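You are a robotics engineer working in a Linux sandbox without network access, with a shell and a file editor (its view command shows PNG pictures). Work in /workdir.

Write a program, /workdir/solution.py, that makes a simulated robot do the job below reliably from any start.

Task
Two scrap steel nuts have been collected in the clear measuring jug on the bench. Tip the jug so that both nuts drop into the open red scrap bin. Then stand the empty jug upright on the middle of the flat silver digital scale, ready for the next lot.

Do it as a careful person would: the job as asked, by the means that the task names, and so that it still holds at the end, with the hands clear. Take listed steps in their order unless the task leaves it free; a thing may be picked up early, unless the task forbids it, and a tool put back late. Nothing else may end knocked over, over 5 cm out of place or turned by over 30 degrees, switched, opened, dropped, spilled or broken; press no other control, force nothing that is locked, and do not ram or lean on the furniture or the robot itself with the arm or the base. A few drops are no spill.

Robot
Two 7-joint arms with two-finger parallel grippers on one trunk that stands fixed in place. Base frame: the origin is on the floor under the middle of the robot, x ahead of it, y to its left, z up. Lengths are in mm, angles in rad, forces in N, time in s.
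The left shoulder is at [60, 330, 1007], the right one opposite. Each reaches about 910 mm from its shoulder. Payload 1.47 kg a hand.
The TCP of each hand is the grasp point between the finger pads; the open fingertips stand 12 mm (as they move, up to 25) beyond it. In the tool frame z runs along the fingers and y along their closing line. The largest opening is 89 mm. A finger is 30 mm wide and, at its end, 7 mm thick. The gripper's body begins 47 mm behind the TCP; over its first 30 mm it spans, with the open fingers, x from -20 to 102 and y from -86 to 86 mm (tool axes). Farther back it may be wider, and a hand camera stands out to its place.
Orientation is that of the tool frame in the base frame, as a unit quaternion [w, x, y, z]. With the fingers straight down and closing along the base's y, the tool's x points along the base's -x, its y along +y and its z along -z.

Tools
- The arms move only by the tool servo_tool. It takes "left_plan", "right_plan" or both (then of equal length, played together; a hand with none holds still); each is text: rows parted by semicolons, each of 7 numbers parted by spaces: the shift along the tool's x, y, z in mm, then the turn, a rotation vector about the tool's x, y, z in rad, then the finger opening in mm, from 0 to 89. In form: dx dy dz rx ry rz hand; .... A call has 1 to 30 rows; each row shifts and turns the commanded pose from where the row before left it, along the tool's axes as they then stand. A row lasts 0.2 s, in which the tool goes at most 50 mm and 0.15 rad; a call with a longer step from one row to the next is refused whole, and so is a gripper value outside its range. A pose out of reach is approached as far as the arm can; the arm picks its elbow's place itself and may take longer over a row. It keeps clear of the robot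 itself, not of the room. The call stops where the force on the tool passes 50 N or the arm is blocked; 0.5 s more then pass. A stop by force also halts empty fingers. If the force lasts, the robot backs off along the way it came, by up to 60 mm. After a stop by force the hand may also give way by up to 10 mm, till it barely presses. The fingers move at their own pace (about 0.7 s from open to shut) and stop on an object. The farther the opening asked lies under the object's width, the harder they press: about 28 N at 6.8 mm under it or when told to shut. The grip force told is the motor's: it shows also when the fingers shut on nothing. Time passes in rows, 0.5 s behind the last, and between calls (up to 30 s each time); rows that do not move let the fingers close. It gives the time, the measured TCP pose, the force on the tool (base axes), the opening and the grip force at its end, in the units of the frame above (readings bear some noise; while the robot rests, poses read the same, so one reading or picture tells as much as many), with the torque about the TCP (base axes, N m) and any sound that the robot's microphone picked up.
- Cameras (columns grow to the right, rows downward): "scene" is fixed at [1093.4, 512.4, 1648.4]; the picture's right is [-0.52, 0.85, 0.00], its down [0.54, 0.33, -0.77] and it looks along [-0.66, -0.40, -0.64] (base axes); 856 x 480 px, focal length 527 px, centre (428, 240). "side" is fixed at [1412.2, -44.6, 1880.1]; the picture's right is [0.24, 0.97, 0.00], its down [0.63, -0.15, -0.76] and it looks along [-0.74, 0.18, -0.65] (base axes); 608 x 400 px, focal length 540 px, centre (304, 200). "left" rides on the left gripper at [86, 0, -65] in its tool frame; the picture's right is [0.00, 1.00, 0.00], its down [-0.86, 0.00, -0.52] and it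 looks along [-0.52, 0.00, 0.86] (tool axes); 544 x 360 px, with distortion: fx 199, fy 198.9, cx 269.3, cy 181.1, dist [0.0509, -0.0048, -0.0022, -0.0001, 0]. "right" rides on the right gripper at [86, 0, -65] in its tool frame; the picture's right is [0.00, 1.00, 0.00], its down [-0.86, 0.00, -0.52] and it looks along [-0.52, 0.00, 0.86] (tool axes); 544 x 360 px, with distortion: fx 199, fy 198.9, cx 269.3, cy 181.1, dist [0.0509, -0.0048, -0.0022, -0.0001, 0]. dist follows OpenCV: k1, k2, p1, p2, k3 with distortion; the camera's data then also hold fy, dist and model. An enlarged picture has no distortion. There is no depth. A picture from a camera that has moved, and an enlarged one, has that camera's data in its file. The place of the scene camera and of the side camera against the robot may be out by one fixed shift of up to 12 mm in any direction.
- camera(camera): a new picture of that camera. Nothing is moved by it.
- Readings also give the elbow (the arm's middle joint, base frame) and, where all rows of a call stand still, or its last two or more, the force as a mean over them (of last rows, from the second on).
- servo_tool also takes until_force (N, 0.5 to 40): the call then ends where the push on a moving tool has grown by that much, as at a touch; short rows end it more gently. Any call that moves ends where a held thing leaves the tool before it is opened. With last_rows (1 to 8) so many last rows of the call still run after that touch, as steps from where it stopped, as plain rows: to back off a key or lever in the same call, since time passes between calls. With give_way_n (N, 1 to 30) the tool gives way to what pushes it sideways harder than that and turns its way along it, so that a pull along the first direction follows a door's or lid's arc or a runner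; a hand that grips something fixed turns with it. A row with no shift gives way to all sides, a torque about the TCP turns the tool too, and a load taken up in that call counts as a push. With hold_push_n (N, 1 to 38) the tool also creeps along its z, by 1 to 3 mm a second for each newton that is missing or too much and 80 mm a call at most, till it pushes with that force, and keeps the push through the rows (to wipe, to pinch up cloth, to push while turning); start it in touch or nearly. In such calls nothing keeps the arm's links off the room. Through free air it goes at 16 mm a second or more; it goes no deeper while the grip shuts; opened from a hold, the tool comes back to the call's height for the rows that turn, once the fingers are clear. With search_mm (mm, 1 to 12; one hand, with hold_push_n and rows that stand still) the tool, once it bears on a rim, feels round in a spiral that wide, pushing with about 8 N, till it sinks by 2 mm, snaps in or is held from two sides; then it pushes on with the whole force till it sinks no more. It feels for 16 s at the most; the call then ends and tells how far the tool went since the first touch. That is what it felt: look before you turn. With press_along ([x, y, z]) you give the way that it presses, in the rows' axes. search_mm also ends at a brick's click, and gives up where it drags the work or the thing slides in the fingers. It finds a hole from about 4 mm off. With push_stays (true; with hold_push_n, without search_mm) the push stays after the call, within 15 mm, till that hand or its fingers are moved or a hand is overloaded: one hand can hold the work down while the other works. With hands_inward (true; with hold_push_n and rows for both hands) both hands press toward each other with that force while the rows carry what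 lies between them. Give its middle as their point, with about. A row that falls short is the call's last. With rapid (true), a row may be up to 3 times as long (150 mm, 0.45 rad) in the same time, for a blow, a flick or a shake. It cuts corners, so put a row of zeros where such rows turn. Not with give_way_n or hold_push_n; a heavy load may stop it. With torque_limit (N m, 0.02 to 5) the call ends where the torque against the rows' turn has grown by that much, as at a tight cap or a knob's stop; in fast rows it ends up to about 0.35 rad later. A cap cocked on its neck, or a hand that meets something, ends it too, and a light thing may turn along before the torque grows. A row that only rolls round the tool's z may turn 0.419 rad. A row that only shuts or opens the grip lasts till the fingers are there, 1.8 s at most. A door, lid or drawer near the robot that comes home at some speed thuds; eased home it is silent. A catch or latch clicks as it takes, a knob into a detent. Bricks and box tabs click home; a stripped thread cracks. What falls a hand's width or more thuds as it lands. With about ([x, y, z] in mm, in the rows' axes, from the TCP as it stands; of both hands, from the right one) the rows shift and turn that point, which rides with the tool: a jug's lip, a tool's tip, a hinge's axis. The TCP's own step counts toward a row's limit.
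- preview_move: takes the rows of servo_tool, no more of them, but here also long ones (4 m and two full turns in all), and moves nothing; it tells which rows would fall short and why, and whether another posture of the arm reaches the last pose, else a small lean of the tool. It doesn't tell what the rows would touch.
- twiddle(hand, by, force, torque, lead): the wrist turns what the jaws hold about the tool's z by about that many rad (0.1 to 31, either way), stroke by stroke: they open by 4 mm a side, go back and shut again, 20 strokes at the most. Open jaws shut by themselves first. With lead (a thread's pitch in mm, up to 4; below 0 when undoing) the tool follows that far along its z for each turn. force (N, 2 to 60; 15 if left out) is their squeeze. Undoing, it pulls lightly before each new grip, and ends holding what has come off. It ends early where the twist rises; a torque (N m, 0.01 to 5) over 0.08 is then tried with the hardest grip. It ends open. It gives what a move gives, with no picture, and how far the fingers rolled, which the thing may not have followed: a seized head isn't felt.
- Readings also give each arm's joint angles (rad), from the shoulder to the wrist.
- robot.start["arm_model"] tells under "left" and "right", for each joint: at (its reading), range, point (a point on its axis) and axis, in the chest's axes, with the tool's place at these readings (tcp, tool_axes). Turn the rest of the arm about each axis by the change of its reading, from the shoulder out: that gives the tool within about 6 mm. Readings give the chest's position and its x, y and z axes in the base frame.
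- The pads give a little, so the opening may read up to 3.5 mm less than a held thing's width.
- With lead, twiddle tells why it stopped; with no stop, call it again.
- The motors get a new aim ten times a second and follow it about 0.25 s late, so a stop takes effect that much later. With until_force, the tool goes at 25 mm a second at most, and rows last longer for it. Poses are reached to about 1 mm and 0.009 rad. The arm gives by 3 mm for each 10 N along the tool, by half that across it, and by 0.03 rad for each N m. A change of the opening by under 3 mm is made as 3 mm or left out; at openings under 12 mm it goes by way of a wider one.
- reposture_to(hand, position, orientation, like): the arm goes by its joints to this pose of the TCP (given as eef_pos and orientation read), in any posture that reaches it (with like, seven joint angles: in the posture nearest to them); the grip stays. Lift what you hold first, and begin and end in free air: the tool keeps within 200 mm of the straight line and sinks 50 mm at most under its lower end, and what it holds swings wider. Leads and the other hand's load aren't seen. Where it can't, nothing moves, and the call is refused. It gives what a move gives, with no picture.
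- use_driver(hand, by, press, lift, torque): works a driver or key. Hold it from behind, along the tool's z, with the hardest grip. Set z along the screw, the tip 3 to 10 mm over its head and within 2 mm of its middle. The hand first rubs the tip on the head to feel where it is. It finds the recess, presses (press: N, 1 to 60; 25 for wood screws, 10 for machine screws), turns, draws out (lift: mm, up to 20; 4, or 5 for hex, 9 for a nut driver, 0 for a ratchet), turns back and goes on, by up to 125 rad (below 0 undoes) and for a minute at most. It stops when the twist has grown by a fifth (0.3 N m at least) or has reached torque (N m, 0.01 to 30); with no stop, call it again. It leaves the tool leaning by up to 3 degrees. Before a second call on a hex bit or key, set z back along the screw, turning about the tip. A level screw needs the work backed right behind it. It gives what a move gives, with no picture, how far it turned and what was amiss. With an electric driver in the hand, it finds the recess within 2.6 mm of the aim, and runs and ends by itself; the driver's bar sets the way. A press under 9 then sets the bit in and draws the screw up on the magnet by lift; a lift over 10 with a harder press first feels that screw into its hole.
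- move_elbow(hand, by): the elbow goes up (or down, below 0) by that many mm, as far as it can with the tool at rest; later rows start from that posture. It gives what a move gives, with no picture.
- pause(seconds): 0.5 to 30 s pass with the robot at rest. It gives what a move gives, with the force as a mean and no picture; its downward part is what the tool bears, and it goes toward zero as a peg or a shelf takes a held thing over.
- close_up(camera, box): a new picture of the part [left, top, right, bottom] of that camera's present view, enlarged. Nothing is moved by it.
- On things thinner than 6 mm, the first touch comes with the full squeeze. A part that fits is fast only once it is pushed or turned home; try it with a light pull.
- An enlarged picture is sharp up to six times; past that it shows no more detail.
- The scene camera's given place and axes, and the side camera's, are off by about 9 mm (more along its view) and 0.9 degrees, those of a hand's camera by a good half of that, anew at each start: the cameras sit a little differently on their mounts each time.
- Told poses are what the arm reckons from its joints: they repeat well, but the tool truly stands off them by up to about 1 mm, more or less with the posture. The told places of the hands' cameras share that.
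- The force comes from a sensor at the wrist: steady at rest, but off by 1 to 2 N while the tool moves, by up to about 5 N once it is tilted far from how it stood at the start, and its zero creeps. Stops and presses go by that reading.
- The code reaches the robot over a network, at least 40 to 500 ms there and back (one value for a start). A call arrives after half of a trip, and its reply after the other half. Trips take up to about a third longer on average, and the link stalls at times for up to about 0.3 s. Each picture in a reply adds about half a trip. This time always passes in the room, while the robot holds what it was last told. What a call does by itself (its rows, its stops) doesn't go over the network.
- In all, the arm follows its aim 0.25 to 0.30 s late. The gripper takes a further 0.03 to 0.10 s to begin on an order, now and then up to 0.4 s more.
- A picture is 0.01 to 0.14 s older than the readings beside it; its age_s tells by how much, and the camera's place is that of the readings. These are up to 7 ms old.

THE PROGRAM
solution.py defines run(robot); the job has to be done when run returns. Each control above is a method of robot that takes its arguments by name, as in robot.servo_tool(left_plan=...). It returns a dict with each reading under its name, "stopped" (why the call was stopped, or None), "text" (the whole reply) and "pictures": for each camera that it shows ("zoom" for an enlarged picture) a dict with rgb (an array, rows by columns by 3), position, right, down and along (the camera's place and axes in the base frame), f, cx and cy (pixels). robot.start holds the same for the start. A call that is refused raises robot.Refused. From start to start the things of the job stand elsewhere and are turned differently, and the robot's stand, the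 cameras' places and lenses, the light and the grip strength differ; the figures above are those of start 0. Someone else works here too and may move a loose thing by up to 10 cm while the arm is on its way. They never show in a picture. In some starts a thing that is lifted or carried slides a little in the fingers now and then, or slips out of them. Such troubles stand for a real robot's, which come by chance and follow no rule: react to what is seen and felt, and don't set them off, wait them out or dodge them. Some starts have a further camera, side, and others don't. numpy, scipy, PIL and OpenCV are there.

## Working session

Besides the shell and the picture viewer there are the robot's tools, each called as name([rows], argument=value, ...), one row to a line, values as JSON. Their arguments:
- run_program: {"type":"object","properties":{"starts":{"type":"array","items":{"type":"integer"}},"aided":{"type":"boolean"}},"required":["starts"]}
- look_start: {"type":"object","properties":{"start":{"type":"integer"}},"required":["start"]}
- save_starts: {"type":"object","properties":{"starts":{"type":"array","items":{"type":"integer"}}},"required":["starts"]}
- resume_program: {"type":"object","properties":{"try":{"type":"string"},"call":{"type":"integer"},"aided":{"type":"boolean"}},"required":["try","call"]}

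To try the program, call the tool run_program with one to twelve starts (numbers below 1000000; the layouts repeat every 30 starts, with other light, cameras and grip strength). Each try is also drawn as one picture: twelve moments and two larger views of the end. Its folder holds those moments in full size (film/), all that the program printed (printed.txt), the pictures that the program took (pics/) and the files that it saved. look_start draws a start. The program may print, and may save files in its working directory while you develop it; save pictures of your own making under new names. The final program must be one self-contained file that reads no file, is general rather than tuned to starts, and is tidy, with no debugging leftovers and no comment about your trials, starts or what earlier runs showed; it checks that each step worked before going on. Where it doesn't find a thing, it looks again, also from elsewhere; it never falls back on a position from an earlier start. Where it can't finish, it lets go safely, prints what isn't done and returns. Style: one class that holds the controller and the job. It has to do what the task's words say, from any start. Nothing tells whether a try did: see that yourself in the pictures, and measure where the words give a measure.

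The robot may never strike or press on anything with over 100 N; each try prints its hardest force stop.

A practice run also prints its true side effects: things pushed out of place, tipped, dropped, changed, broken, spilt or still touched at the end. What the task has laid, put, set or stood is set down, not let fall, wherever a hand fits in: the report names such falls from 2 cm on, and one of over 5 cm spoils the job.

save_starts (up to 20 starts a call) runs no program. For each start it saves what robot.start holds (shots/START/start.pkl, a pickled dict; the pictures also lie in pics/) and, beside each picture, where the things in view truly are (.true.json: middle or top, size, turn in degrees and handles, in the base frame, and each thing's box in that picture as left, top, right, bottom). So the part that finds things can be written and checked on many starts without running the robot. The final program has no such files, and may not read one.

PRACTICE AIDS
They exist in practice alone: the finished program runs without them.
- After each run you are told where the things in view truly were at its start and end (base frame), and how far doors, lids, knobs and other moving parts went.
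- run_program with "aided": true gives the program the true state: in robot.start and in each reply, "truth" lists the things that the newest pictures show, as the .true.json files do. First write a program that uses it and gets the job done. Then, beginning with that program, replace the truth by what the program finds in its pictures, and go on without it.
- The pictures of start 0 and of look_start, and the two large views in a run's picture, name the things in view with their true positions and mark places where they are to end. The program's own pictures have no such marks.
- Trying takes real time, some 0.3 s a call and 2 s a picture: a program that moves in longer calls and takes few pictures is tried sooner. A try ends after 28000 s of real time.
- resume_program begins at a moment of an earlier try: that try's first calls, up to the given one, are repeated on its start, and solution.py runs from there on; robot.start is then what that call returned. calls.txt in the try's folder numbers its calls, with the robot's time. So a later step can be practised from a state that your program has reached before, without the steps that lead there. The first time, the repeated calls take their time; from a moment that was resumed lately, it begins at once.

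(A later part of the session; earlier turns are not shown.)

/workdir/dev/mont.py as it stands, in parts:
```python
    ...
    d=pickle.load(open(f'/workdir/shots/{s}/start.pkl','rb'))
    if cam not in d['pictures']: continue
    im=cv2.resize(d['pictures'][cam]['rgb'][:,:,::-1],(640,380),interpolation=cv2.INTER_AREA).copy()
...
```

View /workdir/dev/m1.png

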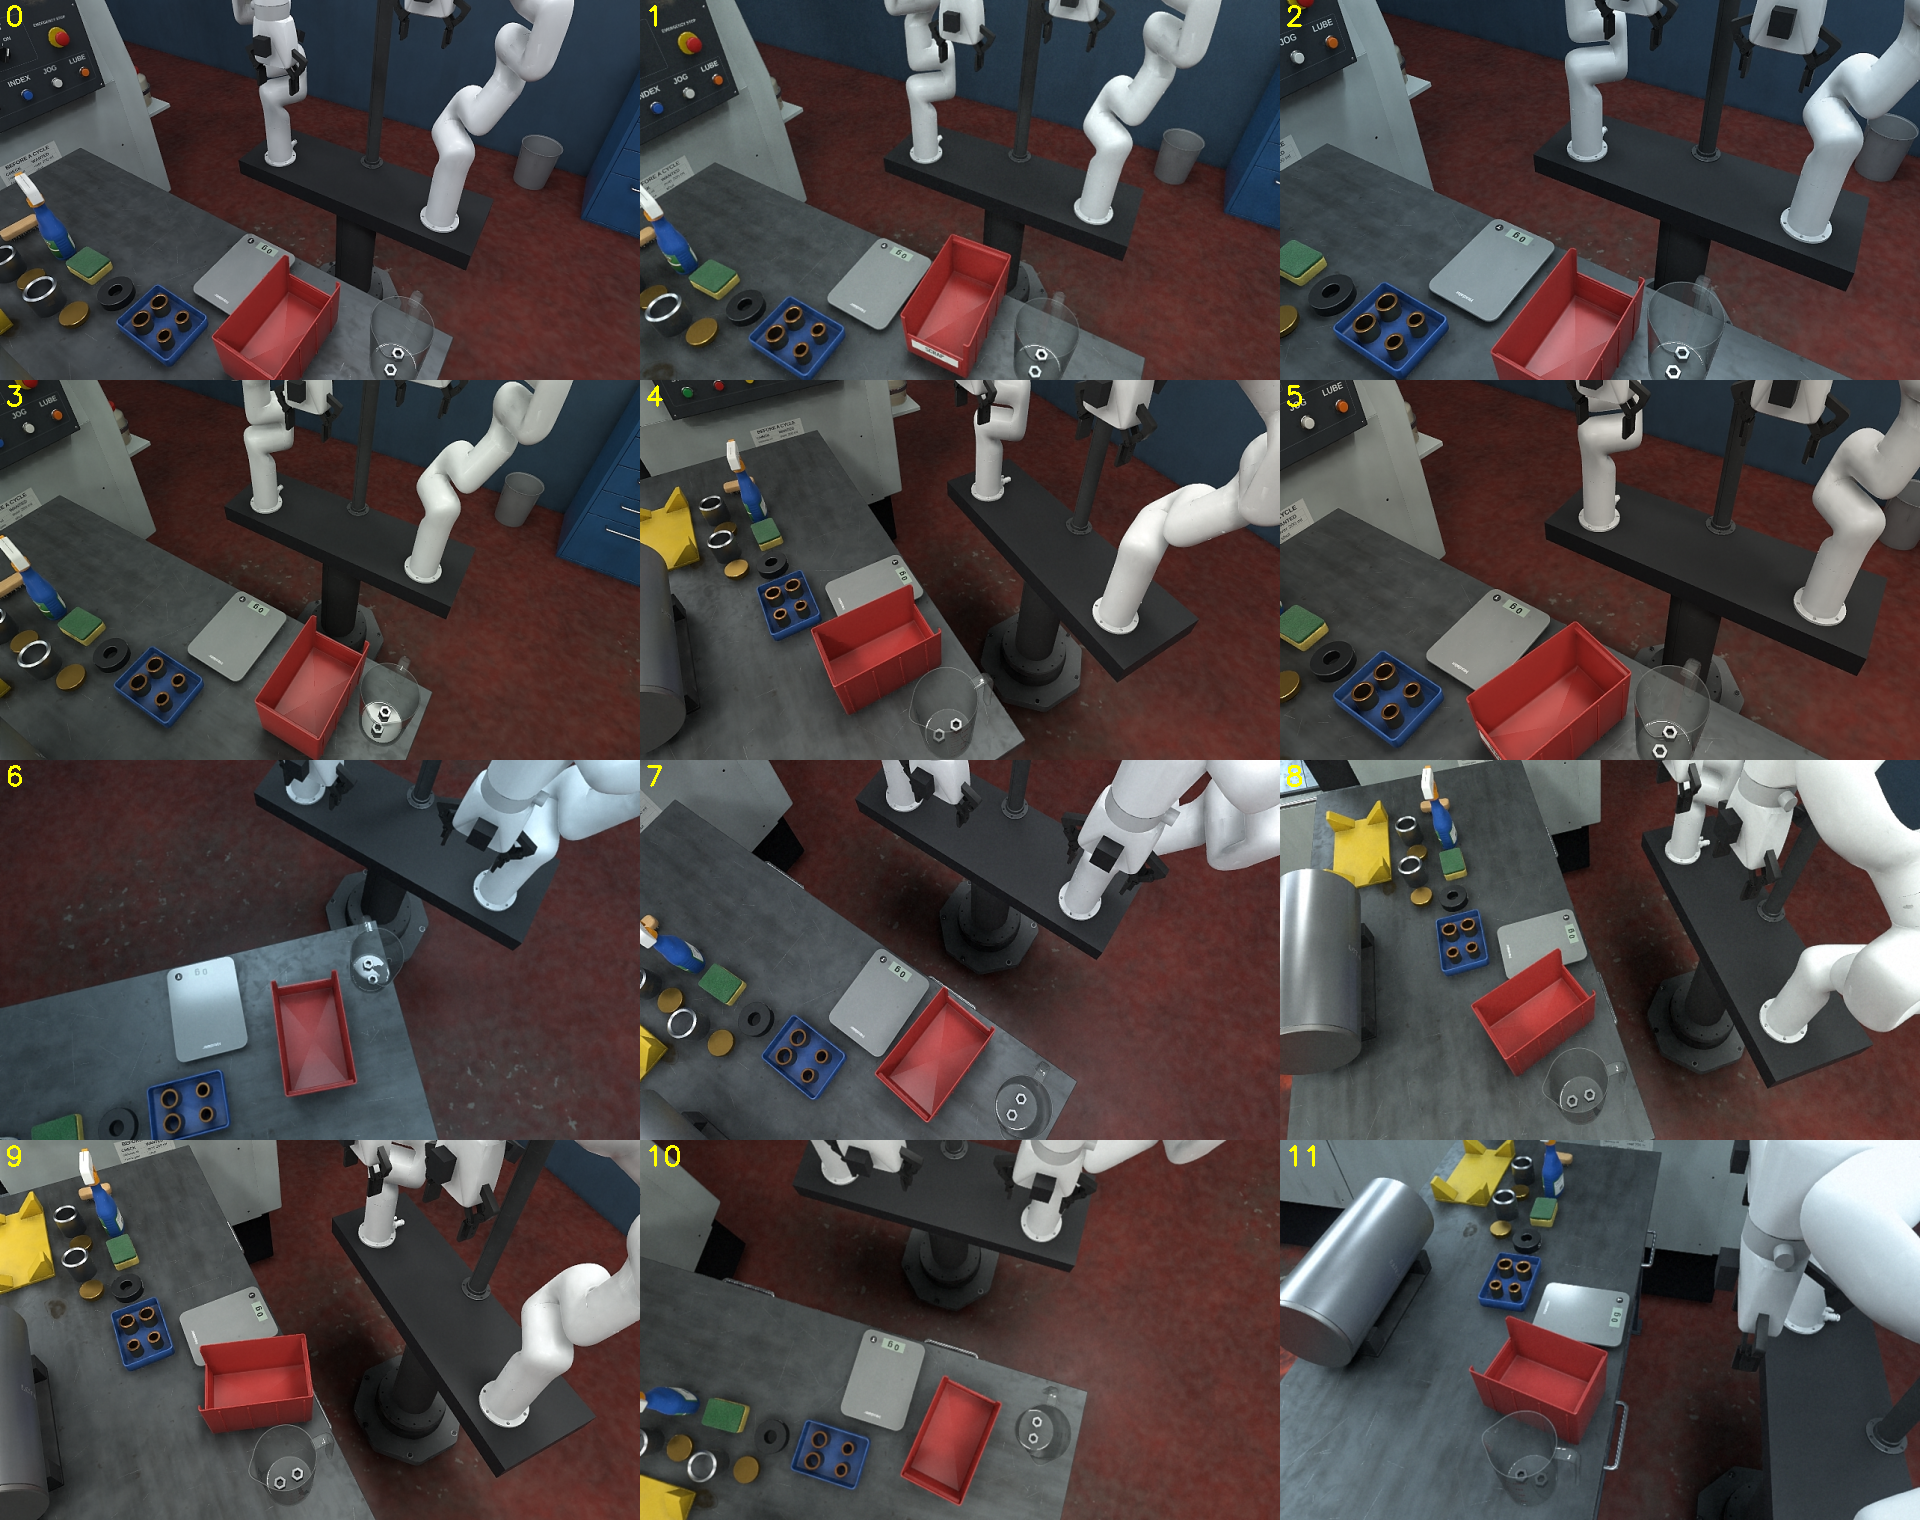

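View /workdir/dev/m2.png

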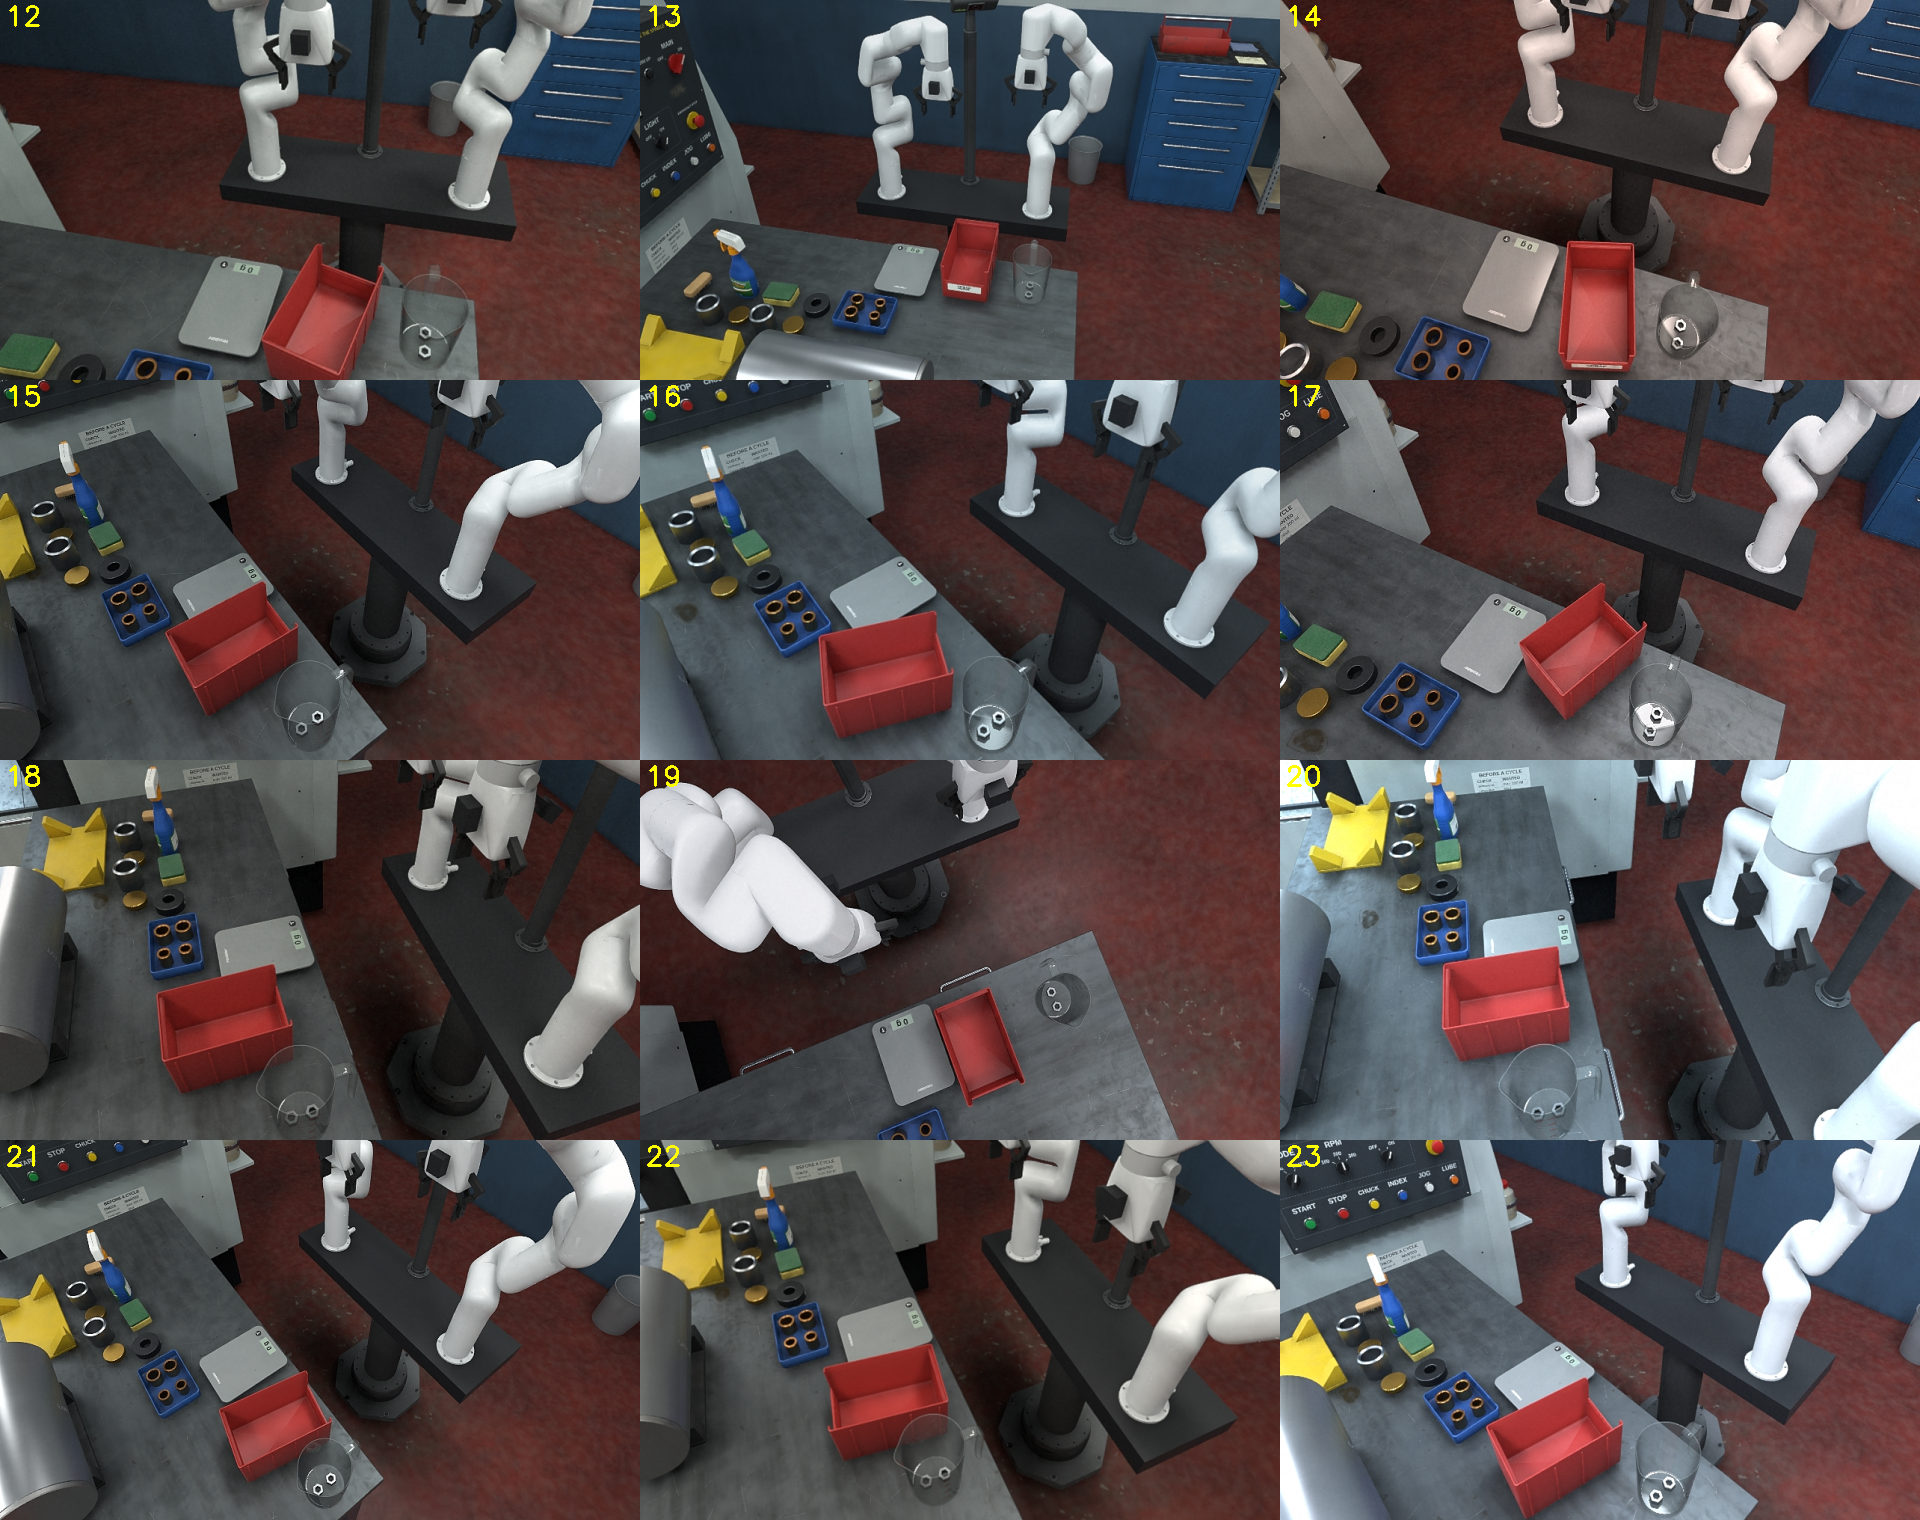

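View /workdir/dev/m3.png

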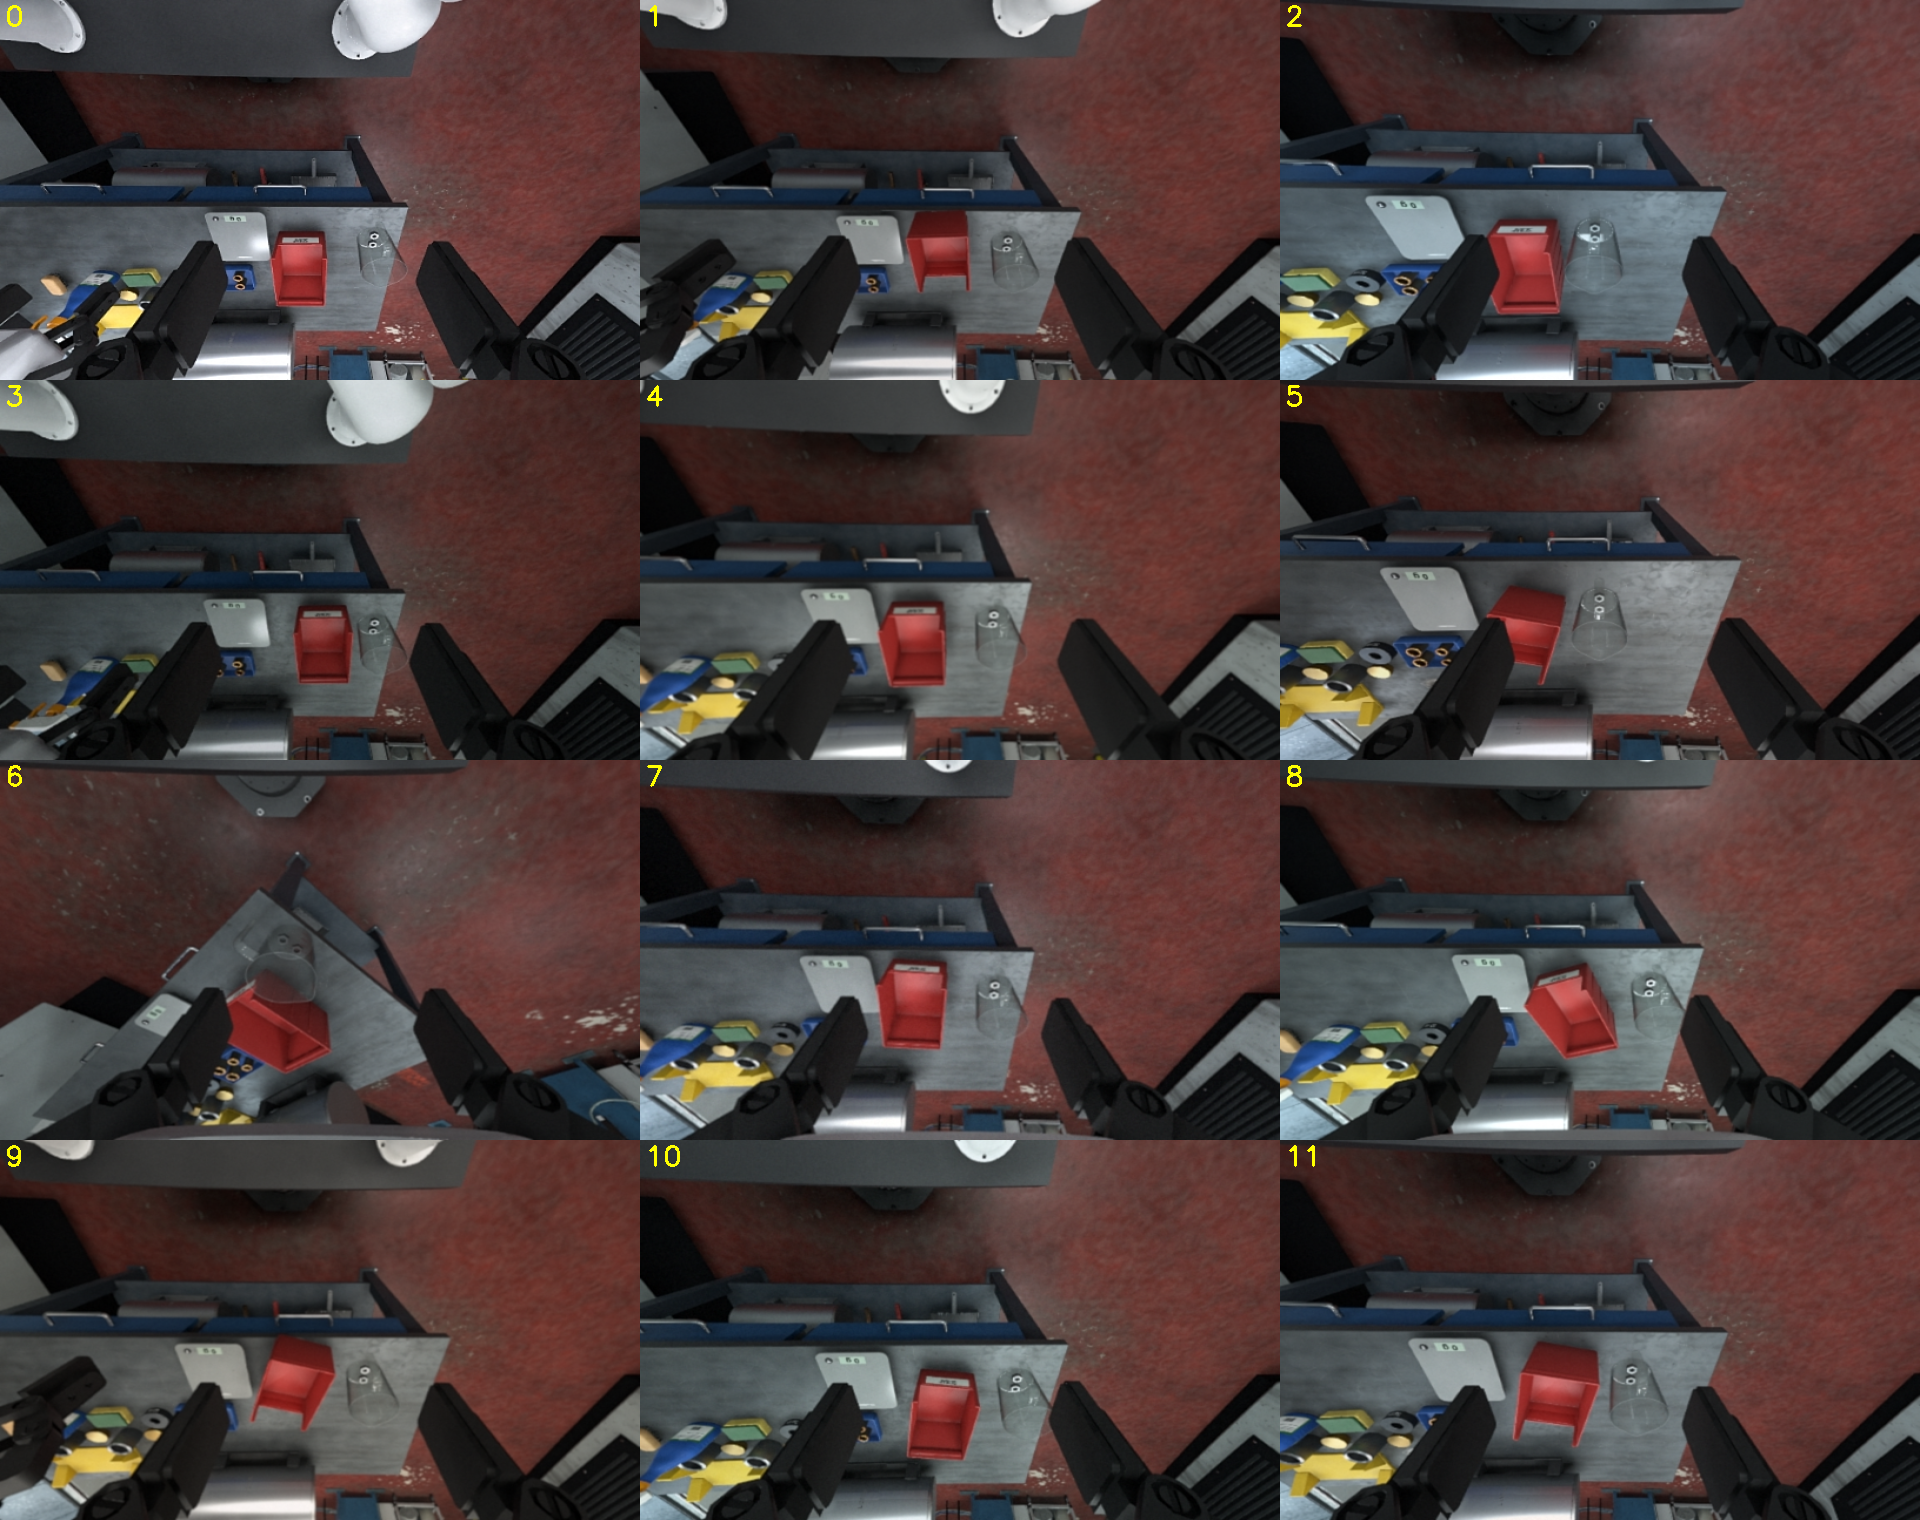

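```bash
cd /workdir; cat > dev/kin.py <<'E'
import numpy as np
from scipy.spatial.transform import Rotation as Rot
def tool_axes(yaw,pitch):
    z=np.array([np.cos(yaw)*np.cos(pitch),np.sin(yaw)*np.cos(pitch),-np.sin(pitch)])
    x=np.array([np.cos(yaw)*np.sin(pitch),np.sin(yaw)*np.sin(pitch),np.cos(pitch)])
    return np.column_stack([x,np.cross(z,x),z])
def quat(R):
    q=Rot.from_matrix(R).as_quat(); return [float(q[3]),float(q[0]),float(q[1]),float(q[2])]
def mat(q): return Rot.from_quat([q[1],q[2],q[3],q[0]]).as_matrix()
def rod(a,t):
    K=np.array([[0,-a[2],a[1]],[a[2],0,-a[0]],[-a[1],a[0],0]])
    return np.eye(3)+np.sin(t)*K+(1-np.cos(t))*K@K
class Arm:
    def __init__(s,start,hand):
        m=start['arm_model'][hand]; o=np.array(start['chest position']); C=np.array(start['chest axes']).T
        s.at=np.array(m['at']); s.ax=np.array(m['axis'])@C.T; s.ax/=np.linalg.norm(s.ax,axis=1)[:,None]
        s.pt=np.array(m['point'])@C.T+o; s.tcp=C@np.array(m['tcp'])+o; s.R=C@np.array(m['tool_axes']).T; s.rng=np.array(m['range'])
    def fk(s,q):
        R=np.eye(3); t=np.zeros(3); P=[];A=[]
        for i in range(7):
            P.append(R@s.pt[i]+t); A.append(R@s.ax[i])
            Ri=rod(s.ax[i],q[i]-s.at[i]); t=t+R@(s.pt[i]-Ri@s.pt[i]); R=R@Ri
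        return R@s.tcp+t,R@s.R,np.array(P),np.array(A)
    def ik(s,p,R,q0,n=100):
        q=np.array(q0,float)
        for _ in range(n):
            pp,RR,P,A=s.fk(q)
            e=np.r_[(p-pp)/300,Rot.from_matrix(R@RR.T).as_rotvec()]
            if np.linalg.norm(e)<1e-3: return q,True
            J=np.vstack([np.cross(A,pp-P).T/300,A.T])
            dq=J.T@np.linalg.solve(J@J.T+1e-3*np.eye(6),e)
            dq*=min(1,0.3/np.abs(dq).max())
            q=np.clip(q+dq,s.rng[:,0]+0.03,s.rng[:,1]-0.03)
        return q,False
E
cat > dev/t1.py <<'E'
import pickle,sys; sys.path.insert(0,'/workdir/dev')
from kin import *
np.set_printoptions(precision=2,suppress=True,linewidth=200)
d=pickle.load(open('/workdir/shots/0/start.pkl','rb')); a=Arm(d,'left')
rng=np.random.default_rng(0)
for name,p,yaw,pit in [('grasp',[555,411,935],0,20),('grasp6',[430,72,935],45,20),('pre6',[360,2,970],45,20),('place5',[570,-205,953],-20,20),('place17',[660,-178,953],-20,20),('look',[450,300,1150],0,45),('pre',[440,200,975],0,20)]:
    print(name)
    sols=[]
    for k in range(60):
        q,ok=a.ik(np.array(p,float),tool_axes(np.radians(yaw),np.radians(pit)),a.at+rng.normal(size=7)*(1.5 if k else 0))
        if ok:
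            P=a.fk(q)[2]; sols.append((P[3][2],q,P))
    sols.sort(key=lambda s:-s[0])
    for s in sols[:8]: print('  ',s[1],s[2][3].round(),s[2][5].round())
E
python3 dev/t1.py
```

```text
grasp
   [ 0.13 -0.12 -0.34  2.57  2.78  0.55 -2.94] [  75.  346. 1304.] [ 349.  396. 1089.]
   [ 2.49  0.13 -2.7   2.58  2.74  0.58 -2.82] [  80.  317. 1304.] [ 348.  387. 1087.]
   [-1.02 -0.18  0.82  2.59  2.71  0.61 -2.73] [  84.  296. 1302.] [ 347.  381. 1085.]
   [ 2.03  0.2  -2.22  2.59  2.7   0.62 -2.7 ] [  86.  287. 1301.] [ 347.  378. 1084.]
   [-1.16 -0.21  0.96  2.59  2.7   0.63 -2.68] [  86.  282. 1300.] [ 346.  377. 1083.]
   [-1.2  -0.23  1.    2.6   2.69  0.64 -2.66] [  87.  278. 1299.] [ 346.  376. 1083.]
   [-0.41  0.26  0.07  2.74 -0.36 -1.08  0.03] [ 178.  377. 1276.] [297. 414. 948.]
   [ 1.82 -0.48 -2.06  2.77 -0.14 -1.   -0.43] [ 143.  472. 1255.] [299. 380. 954.]
grasp6
   [ 1.15  0.27 -0.04  2.13 -1.1   1.51  2.44] [ 115.  213. 1275.] [ 246.  -43. 1074.]
   [ 1.84  1.23 -1.23  1.57  3.02 -1.1  -1.38] [  33.   45. 1087.] [ 315. -148. 1006.]
   [ 2.37  1.29 -1.5   2.23  0.09  0.92  1.59] [-106.   95. 1084.] [ 213.  -38. 1021.]
   [ 1.87  1.37 -1.42  1.57 -3.02 -1.1  -1.58] [  23.   39. 1056.] [ 320. -146. 1020.]
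   [ 1.87  1.37 -1.42  1.57 -3.02 -1.1  -1.58] [  23.   39. 1056.] [ 320. -146. 1020.]
   [ 2.37  1.69 -1.59  2.2   0.55  1.04  1.25] [-113.   90.  974.] [209. -47. 997.]
   [ 0.01  1.85  1.76  2.23 -3.02  2.98  1.75] [344. 277. 935.] [ 217.  -36. 1032.]
   [-0.8  -1.99  1.44  2.17  0.83  1.23  1.05] [-91. 101. 893.] [210. -55. 984.]
pre6
   [-0.68 -1.15  1.65  2.02 -0.06  1.22  1.72] [-117.  120. 1123.] [ 146. -106. 1065.]
   [ 1.88  1.22 -1.22  1.34  3.02 -1.38 -1.39] [  20.   47. 1090.] [ 245. -218. 1041.]
   [-1.26 -1.22  1.92  1.34  3.02 -1.38 -1.39] [  20.   47. 1090.] [ 245. -218. 1041.]
   [-1.26 -1.22  1.92  1.34  3.02 -1.38 -1.39] [  20.   47. 1090.] [ 245. -218. 1041.]
   [-0.67 -1.36  1.57  2.02  0.14  1.23  1.55] [-132.  111. 1070.] [ 142. -109. 1053.]
   [-0.72 -1.81  1.38  1.99  0.57  1.38  1.2 ] [-122.  102.  948.] [ 139. -118. 1029.]
   [ 1.78  1.9  -2.24  1.42 -2.26 -1.63 -2.15] [ 40.  40. 943.] [ 251. -197. 1093.]
   [-0.73 -1.83  1.36  1.99  0.59  1.4   1.19] [-120.  102.  942.] [ 139. -119. 1028.]
place5
   [-1.89 -0.62  2.67  1.63 -1.88  0.38  2.35] [ 149.  140. 1219.] [ 388.  -81. 1087.]
   [ 1.26  0.87 -0.24  1.44  1.37 -0.62 -0.81] [ 150.   89. 1156.] [ 316. -171.  988.]
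   [-1.5  -1.08  2.26  1.4   1.94 -0.27 -0.95] [  81.   53. 1115.] [ 317. -178.  996.]
   [ 1.64  1.08 -0.88  1.4   1.96 -0.27 -0.97] [  82.   53. 1115.] [ 317. -179.  997.]
   [-1.47 -1.18  1.79  1.31 -2.29 -0.26 -2.84] [  83.   51. 1108.] [ 368. -155. 1106.]
   [-1.46 -1.19  1.76  1.36 -2.09 -0.26 -3.02] [  80.   50. 1108.] [ 373. -143. 1108.]
   [ 1.68  1.19 -1.39  1.36 -2.09 -0.26 -3.02] [  80.   50. 1108.] [ 373. -143. 1108.]
   [ 1.68  1.19 -1.39  1.36 -2.09 -0.26 -3.02] [  80.   50. 1108.] [ 373. -143. 1108.]
place17
   [ 0.59  0.71  0.21  1.44 -2.08  0.48  2.14] [ 246.  193. 1195.] [ 477.  -43. 1076.]
   [ 1.    0.96 -0.09  1.24  1.28 -0.55 -0.93] [ 210.  105. 1133.] [ 407. -150.  994.]
   [ 1.38  1.04 -0.77  1.5   0.85 -0.27 -0.02] [ 147.   70. 1123.] [417. -91. 966.]
   [-1.68 -1.1   2.01  1.59 -0.35 -0.26  1.32] [ 137.   65. 1119.] [ 461.  -27. 1020.]
   [ 1.35  1.14 -1.18  1.1  -2.24 -0.23 -3.02] [ 166.   72. 1110.] [ 463. -116. 1108.]
   [ 1.35  1.14 -1.18  1.1  -2.24 -0.23 -3.02] [ 166.   72. 1110.] [ 463. -116. 1108.]
   [ 1.35  1.14 -1.18  1.1  -2.24 -0.23 -3.02] [ 166.   72. 1110.] [ 463. -116. 1108.]
   [ 1.35  1.14 -1.18  1.1  -2.24 -0.23 -3.02] [ 166.   72. 1110.] [ 463. -116. 1108.]
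look
   [-2.88  0.86  3.02  2.55 -0.31  0.69  0.31] [-120.  384. 1238.] [ 224.  323. 1273.]
   [-0.23 -0.88  0.25  2.55  0.29  0.68 -0.14] [-126.  273. 1232.] [ 222.  289. 1271.]
   [-0.42 -0.93  0.38  2.53  0.51  0.74 -0.3 ] [-120.  229. 1222.] [ 224.  277. 1273.]
   [-0.44 -0.94  0.39  2.53  0.54  0.75 -0.33] [-118.  223. 1220.] [ 225.  276. 1274.]
   [-0.64 -1.01  0.5   2.51  0.75  0.85 -0.48] [-104.  177. 1203.] [ 228.  265. 1277.]
   [-0.69 -1.03  0.52  2.5   0.8   0.89 -0.51] [ -98.  164. 1197.] [ 229.  263. 1278.]
   [-0.79 -1.08  0.56  2.49  0.88  0.96 -0.57] [ -87.  142. 1185.] [ 230.  259. 1279.]
   [ 1.25 -1.19 -0.59  2.45 -1.16  1.27  0.91] [   6.  582. 1156.] [ 243.  360. 1292.]
pre
   [ 0.68 -0.07  0.19  2.97  0.96 -1.06 -0.2 ] [  78.  303. 1303.] [183. 185. 990.]
   [-0.35 -0.78  0.84  2.75 -2.62  0.15 -3.02] [ -97.  231. 1240.] [ 234.  191. 1130.]
   [-0.35 -0.78  0.84  2.75 -2.62  0.15 -3.02] [ -97.  231. 1240.] [ 234.  191. 1130.]
   [-0.35 -0.78  0.84  2.75 -2.62  0.15 -3.02] [ -97.  231. 1240.] [ 234.  191. 1130.]
   [-0.35 -0.78  0.84  2.75 -2.62  0.15 -3.02] [ -97.  231. 1240.] [ 234.  191. 1130.]
   [-0.35 -0.78  0.84  2.75 -2.62  0.15 -3.02] [ -97.  231. 1240.] [ 234.  191. 1130.]
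   [-0.35 -0.78  0.84  2.75 -2.62  0.15 -3.02] [ -97.  231. 1240.] [ 234.  191. 1130.]
   [-0.35 -0.78  0.84  2.75 -2.62  0.15 -3.02] [ -97.  231. 1240.] [ 234.  191. 1130.]
```

```bash
cd /workdir; (cat dev/kin.py; cat <<'E'
import pickle
def run(robot):
    s=robot.start
    a=Arm(s,'left')
    jug=[t for t in s['truth'] if t['name']=='measuring jug'][0]
    h=np.array(jug['handles'][0])
    saved=[]
    def go(p,yaw,pit,like):
        R=tool_axes(np.radians(yaw),np.radians(pit))
        q,ok=a.ik(np.array(p,float),R,like)
        r=robot.reposture_to(hand='left',position=[float(v) for v in p],orientation=quat(R),like=[float(v) for v in q])
        print(q.round(2),ok); print(r['text'], list(r))
    def pics(box):
        r=robot.camera(camera='left'); saved.append(r); print(r['text'])
        r=robot.close_up(camera='left',box=box); saved.append(r); print(r['text'])
        print({k:(v if k!='rgb' else v.shape) for k,v in r['pictures']['zoom'].items()})
    go(h+[-60,0,230],0,45,[0,-0.5,0,2.4,0,0.7,0])
    pics([180,60,360,240])
    go(h+[-100,0,60],0,15,[0,0,0,2.7,0,-0.7,0])
    pics([150,10,390,250])
    go(h+[60,190,80],-80,20,[0,0,0,2.3,0,-0.7,0])
    pics([150,10,390,250])
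    saved.append(robot.close_up(camera='scene',box=[460,340,620,480]))
    pickle.dump(saved,open('saved.pkl','wb'))
E
) > solution.py
```

```text
(no output)
```

run_program(starts=[0], aided=true)

```text
start 0: the program crashed; ended at 8 s after 7 calls; force stops 0; side effects: none; picture: runs/003_start0/film.png
truly, at the start (base frame, mm): measuring jug middle [635.0, 411.0, 922.0], turned 180.0 degrees; scrap bin middle [735.0, 187.0, 912.0], turned -91.0 degrees; M16 nut middle [630.0, 411.0, 860.0], turned -90.0 degrees; M16 nut middle [670.0, 411.0, 860.0], turned -90.0 degrees; kitchen scale pan top [658.0, 1.0, 868.0], turned -90.0 degrees; kitchen scale tare button middle [554.0, -54.0, 869.0], slid to -0.0 (shut 0.0, open 2.0)
truly, at the end (base frame, mm): measuring jug middle [635.0, 411.0, 922.0], turned 180.0 degrees; scrap bin middle [735.0, 187.0, 912.0], turned -91.0 degrees; M16 nut middle [630.0, 411.0, 860.0], turned -90.0 degrees; M16 nut middle [670.0, 411.0, 860.0], turned -90.0 degrees; kitchen scale pan top [658.0, 1.0, 868.0], turned -90.0 degrees; kitchen scale tare button middle [554.0, -54.0, 869.0], slid to -0.0 (shut 0.0, open 2.0)
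truly, parts that move: kitchen scale tare button slides from 0 (shut) to 2 (open) mm: -0 at the start, -0 to -0 on the way, -0 at the end
, cx and cy of its own
{'position': array([ 510.3,  410.9, 1267.2]), 'right': array([-0.003, -1.   ,  0.001]), 'down': array([-0.9716,  0.0027, -0.2367]), 'along': array([ 0.2367, -0.0017, -0.9716]), 'f': 402.2, 'cx': 270.5, 'cy': 239.5, 'age_s': 0.028, 'rgb': (358, 544, 3)}
[-0.27 -0.1  -0.31  3.06 -0.6  -1.14  0.08] True
clock: 6.9
left_eef_pos: [454.7, 411.2, 990.1]
left_orientation: [0.0, 0.795, 0.002, 0.607]
left_wrist_force: [2.7, 0.3, 0.4]
left_torque: [0.01, 0.16, -0.06]
left_width: 88.9
left_grip_force: 0.1
left_joint angles: [-0.229, -0.108, -0.34, 3.058, -0.593, -1.133, 0.079]
left_elbow: [72.9, 351.1, 1303.9]
right_eef_pos: [387.9, -52.5, 1236.2]
right_orientation: [0.001, -0.001, 1.0, 0.002]
right_wrist_force: [-0.2, 0.3, 0.0]
right_torque: [-0.04, -0.03, 0.0]
right_width: 88.9
right_grip_force: 0.0
right_joint angles: [1.033, 0.002, -0.332, 1.243, 0.002, 1.894, -2.442]
right_elbow: [100.1, -296.1, 1300.0]
chest position: [-0.0, 0.0, 1007.1]
chest axes: [[1.0, 0.0, 0.0], [0.0, 1.0, 0.0], [0.0, 0.0, 1.0]] ['stopped', 'text', 'clock', 'left_eef_pos', 'left_orientation', 'left_wrist_force', 'left_torque', 'left_width', 'left_grip_force', 'left_joint angles', 'left_elbow', 'right_eef_pos', 'right_orientation', 'right_wrist_force', 'right_torque', 'right_width', 'right_grip_force', 'right_joint angles', 'right_elbow', 'chest position', 'chest axes', 'truth', 'pictures']
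taken
1.53 times; it has an f, cx and cy of its own
{'position': array([ 414.7,  411.2, 1091.3]), 'right': array([ 0.0026, -1.    ,  0.0031]), 'down': array([-0.7228, -0.0039, -0.6911]), 'along': array([ 6.911e-01, -3.000e-04, -7.228e-01]), 'f': 305.4, 'cx': 270.9, 'cy': 252.9, 'age_s': 0.039, 'rgb': (358, 544, 3)}
Traceback (most recent call last):
  File "solution.py", line 55, in run
    go(h+[60,190,80],-80,20,[0,0,0,2.3,0,-0.7,0])
    ~~^^^^^^^^^^^^^^^^^^^^^^^^^^^^^^^^^^^^^^^^^^^
  File "solution.py", line 45, in go
    r=robot.reposture_to(hand='left',position=[float(v) for v in p],orientation=quat(R),like=[float(v) for v in q])
Refused: it found no way there; nothing moved
```

```bash
cd /workdir; ls -R runs/003_start0 | head -60; cat runs/003_start0/calls.txt; head -22 runs/003_start0/printed.txt; cat > dev/tile.py <<'E'
import sys,cv2,numpy as np
out=sys.argv[1]; n=int(sys.argv[2]); w=int(sys.argv[3]); fs=sys.argv[4:]
ims=[]
for f in fs:
    im=cv2.imread(f); h=int(w*0.662); s=min(w/im.shape[1],h/im.shape[0])
    im=cv2.resize(im,None,fx=s,fy=s,interpolation=cv2.INTER_AREA if s<1 else cv2.INTER_CUBIC)
    c=np.zeros((h,w,3),np.uint8); c[:min(h,im.shape[0]),:min(w,im.shape[1])]=im[:h,:w]
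    p=f.split('/'); cv2.putText(c,(p[-3].split('_')[-1]+' ' if len(p)>2 else '')+p[-1][:-4],(4,14),0,0.45,(0,255,255),1); ims.append(c)
while len(ims)%n: ims.append(ims[0]*0)
cv2.imwrite(out,np.vstack([np.hstack(ims[i:i+n]) for i in range(0,len(ims),n)]))
E
python3 dev/tile.py dev/v.png 2 816 runs/003_start0/pics/00[1-9]*.png
```

```text
runs/003_start0:
calls.txt
film
film.png
pics
printed.txt
solution.py

runs/003_start0/film:
00_0s.png
01_0s.png
02_0s.png
03_7s.png
04_7s.png
05_7s.png
06_7s.png
07_7s.png
08_7s.png
09_8s.png
10_8s.png
11_8s.png

runs/003_start0/pics:
000_left.json
000_left.png
000_right.json
000_right.png
000_scene.json
000_scene.png
000_side.json
000_side.png
002_left.json
002_left.png
003_zoom.json
003_zoom.png
006_left.json
006_left.png
007_zoom.json
007_zoom.png
1 3.4 s reposture_to
2 3.6 s camera
3 3.9 s close_up
4 6.9 s reposture_to
5 7.2 s camera
6 7.5 s close_up
[ 0.   -0.66 -0.19  2.41  0.04  0.61 -0.22] True
clock: 3.4
left_eef_pos: [494.9, 411.2, 1159.9]
left_orientation: [0.001, 0.924, 0.0, 0.382]
left_wrist_force: [1.4, 0.2, 0.5]
left_torque: [0.0, 0.2, -0.03]
left_width: 88.9
left_grip_force: 0.0
left_joint angles: [-0.016, -0.656, -0.178, 2.407, 0.061, 0.613, -0.239]
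left_elbow: [-77.9, 336.9, 1270.9]
right_eef_pos: [387.9, -52.5, 1236.2]
right_orientation: [0.001, -0.001, 1.0, 0.002]
right_wrist_force: [0.2, 0.0, -0.1]
right_torque: [0.01, 0.03, 0.0]
right_width: 88.9
right_grip_force: 0.0
right_joint angles: [1.033, 0.002, -0.332, 1.243, 0.002, 1.894, -2.442]
right_elbow: [100.1, -296.1, 1300.0]
chest position: [-0.0, 0.0, 1007.1]
chest axes: [[1.0, 0.0, 0.0], [0.0, 1.0, 0.0], [0.0, 0.0, 1.0]] ['stopped', 'text', 'clock', 'left_eef_pos', 'left_orientation', 'left_wrist_force', 'left_torque', 'left_width', 'left_grip_force', 'left_joint angles', 'left_elbow', 'right_eef_pos', 'right_orientation', 'right_wrist_force', 'right_torque', 'right_width', 'right_grip_force', 'right_joint angles', 'right_elbow', 'chest position', 'chest axes', 'truth', 'pictures']
taken
2.02 times; it has an f, cx and cy of its own
```

View /workdir/dev/v.png

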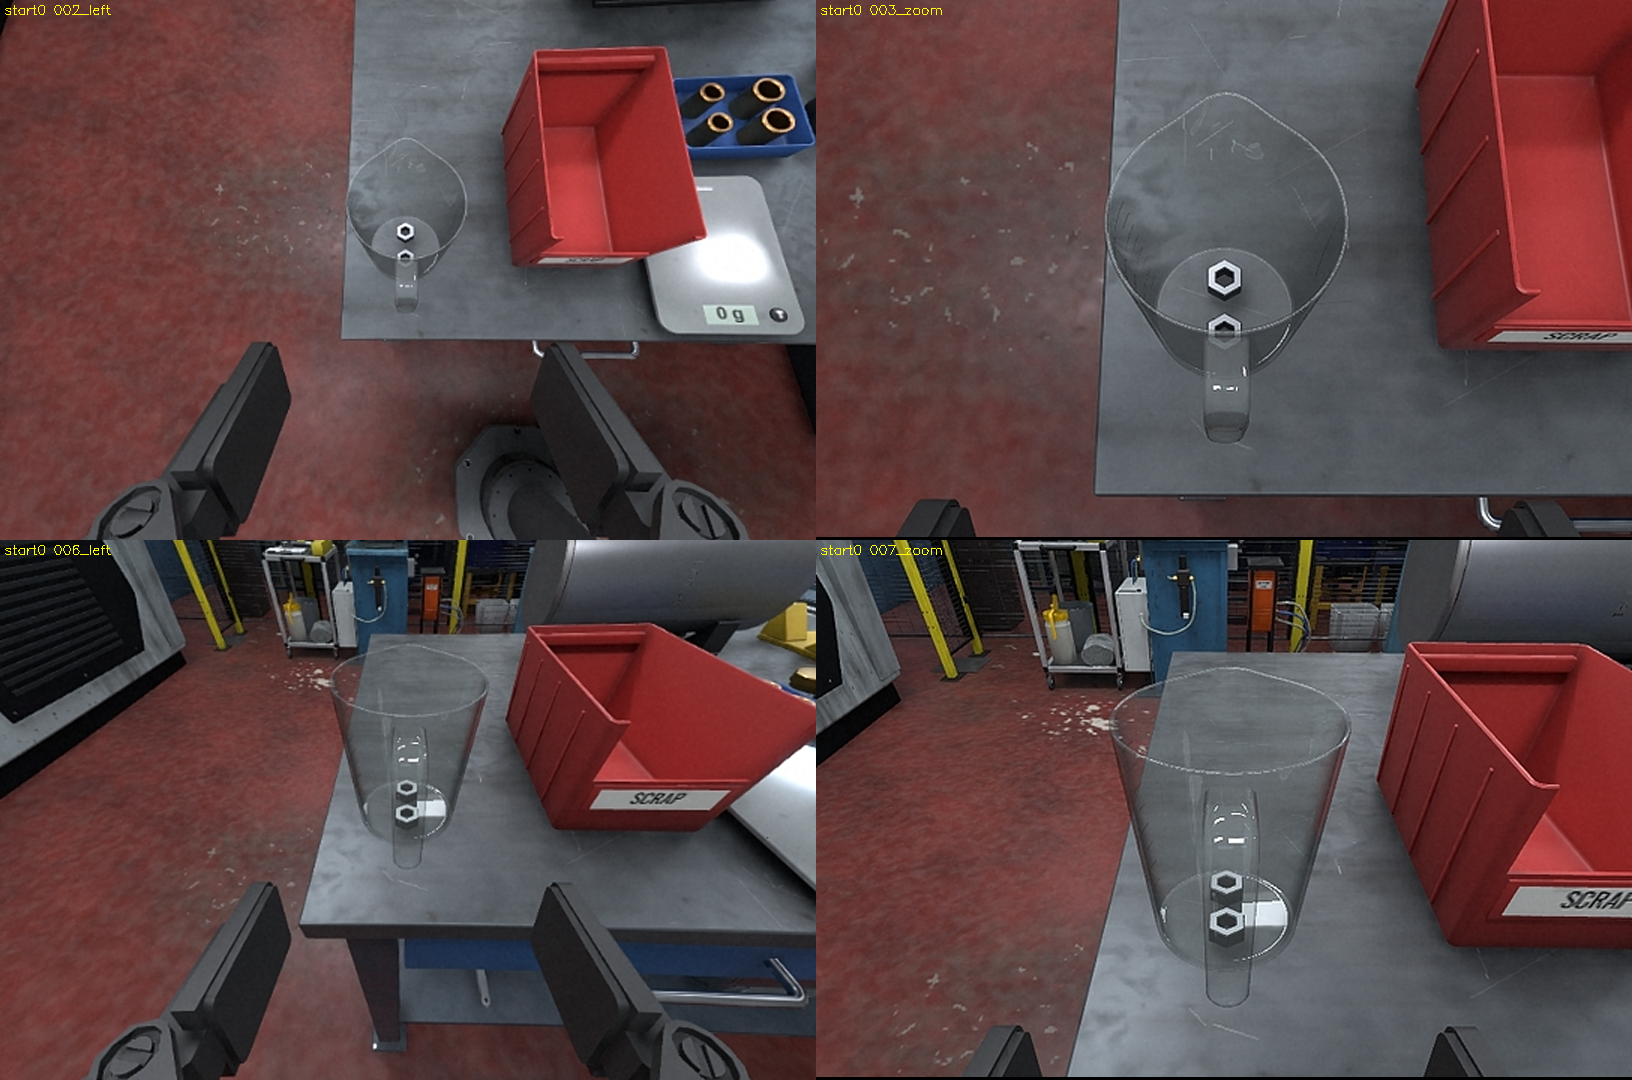

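```bash
cd /workdir; cat > dev/common.py <<'E'
import pickle
class B:
    def __init__(s,robot,hand):
        s.r=robot; s.hand=hand; s.last=robot.start; s.a=Arm(robot.start,hand); s.saved=[]; s.w=89
    def pose(s): return np.array(s.last[s.hand+'_eef_pos']),mat(s.last[s.hand+'_orientation'])
    def show(s,tag=''):
        r=s.last;h=s.hand
        print(tag,r['clock'],r['stopped'],r[h+'_eef_pos'],'F',r[h+'_wrist_force'],'T',r[h+'_torque'],'w',r[h+'_width'],r[h+'_grip_force'],'q',r[h+'_joint angles'],list(r['pictures']),[k for k in r if 'sound' in k or 'heard' in k])
    def go(s,p,R,like):
        q,ok=s.a.ik(np.array(p,float),R,like)
        s.last=s.r.reposture_to(hand=s.hand,position=[float(v) for v in p],orientation=quat(R),like=[float(v) for v in q]); s.show('go')
    def move(s,ways,w=None,v=30,om=0.12,tag='move',**kw):
        p,R=s.pose(); rows=[]
        if w is not None: s.w=w
        for p1,R1 in ways:
            p1=np.array(p1,float); rv=Rot.from_matrix(R.T@R1).as_rotvec()
            n=max(1,int(np.ceil(max(np.linalg.norm(p1-p)/v,np.linalg.norm(rv)/om))))
            dR=Rot.from_rotvec(rv/n).as_matrix(); d=(p1-p)/n
            for i in range(n):
                rows.append(' '.join('%.4f'%x for x in [*(R.T@d),*(rv/n),s.w])); R=R@dR
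            p=p1
        for i in range(0,len(rows),30):
            s.last=s.r.servo_tool(**{s.hand+'_plan':';'.join(rows[i:i+30])},**kw); s.show(tag)
            if s.last['stopped']: print(s.last['text']); break
    def grip(s,w):
        s.w=w; s.last=s.r.servo_tool(**{s.hand+'_plan':'0 0 0 0 0 0 %g'%w}); s.show('grip')
    def pic(s,cam=None,box=None):
        cam=cam or s.hand
        r=s.r.close_up(camera=cam,box=box) if box else s.r.camera(camera=cam); s.saved.append(r); return r
    def save(s): pickle.dump(s.saved,open('saved.pkl','wb'))
def TA(y,p): return tool_axes(np.radians(y),np.radians(p))
E
(cat dev/kin.py dev/common.py; cat <<'E'
def run(robot):
    s=robot.start; b=B(robot,'left')
    jug=[t for t in s['truth'] if t['name']=='measuring jug'][0]
    h=np.array(jug['handles'][0])
    b.go(h+[-60,0,230],TA(0,45),[0,-0.5,0,2.4,0,0.7,0])
    b.move([(h+[20,220,200],TA(-60,45)),(h+[50,190,20],TA(-80,20))])
    print(b.last['text'])
    b.pic(); b.pic(box=[150,30,390,200]); b.pic(box=[250,30,400,170])
    b.move([(h+[20,220,200],TA(-60,45)),(h+[-60,0,230],TA(0,45)),(h+[-80,0,80],TA(0,45))])
    b.pic()
    b.move([(h+[0,0,10],TA(0,45))])
    b.last=robot.pause(seconds=0.5); b.show('pause')
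    b.grip(0); b.pic(); 
    b.move([(h+[0,0,50],TA(0,45))],v=10)
    b.last=robot.pause(seconds=1); b.show('pause')
    b.pic(); b.pic('scene')
    b.move([(h+[0,0,8],TA(0,45))],v=5,until_force=5)
    b.grip(60)
    b.move([(h+[-80,0,80],TA(0,45))])
    b.save()
E
) > solution.py
```

```text
(no output)
```

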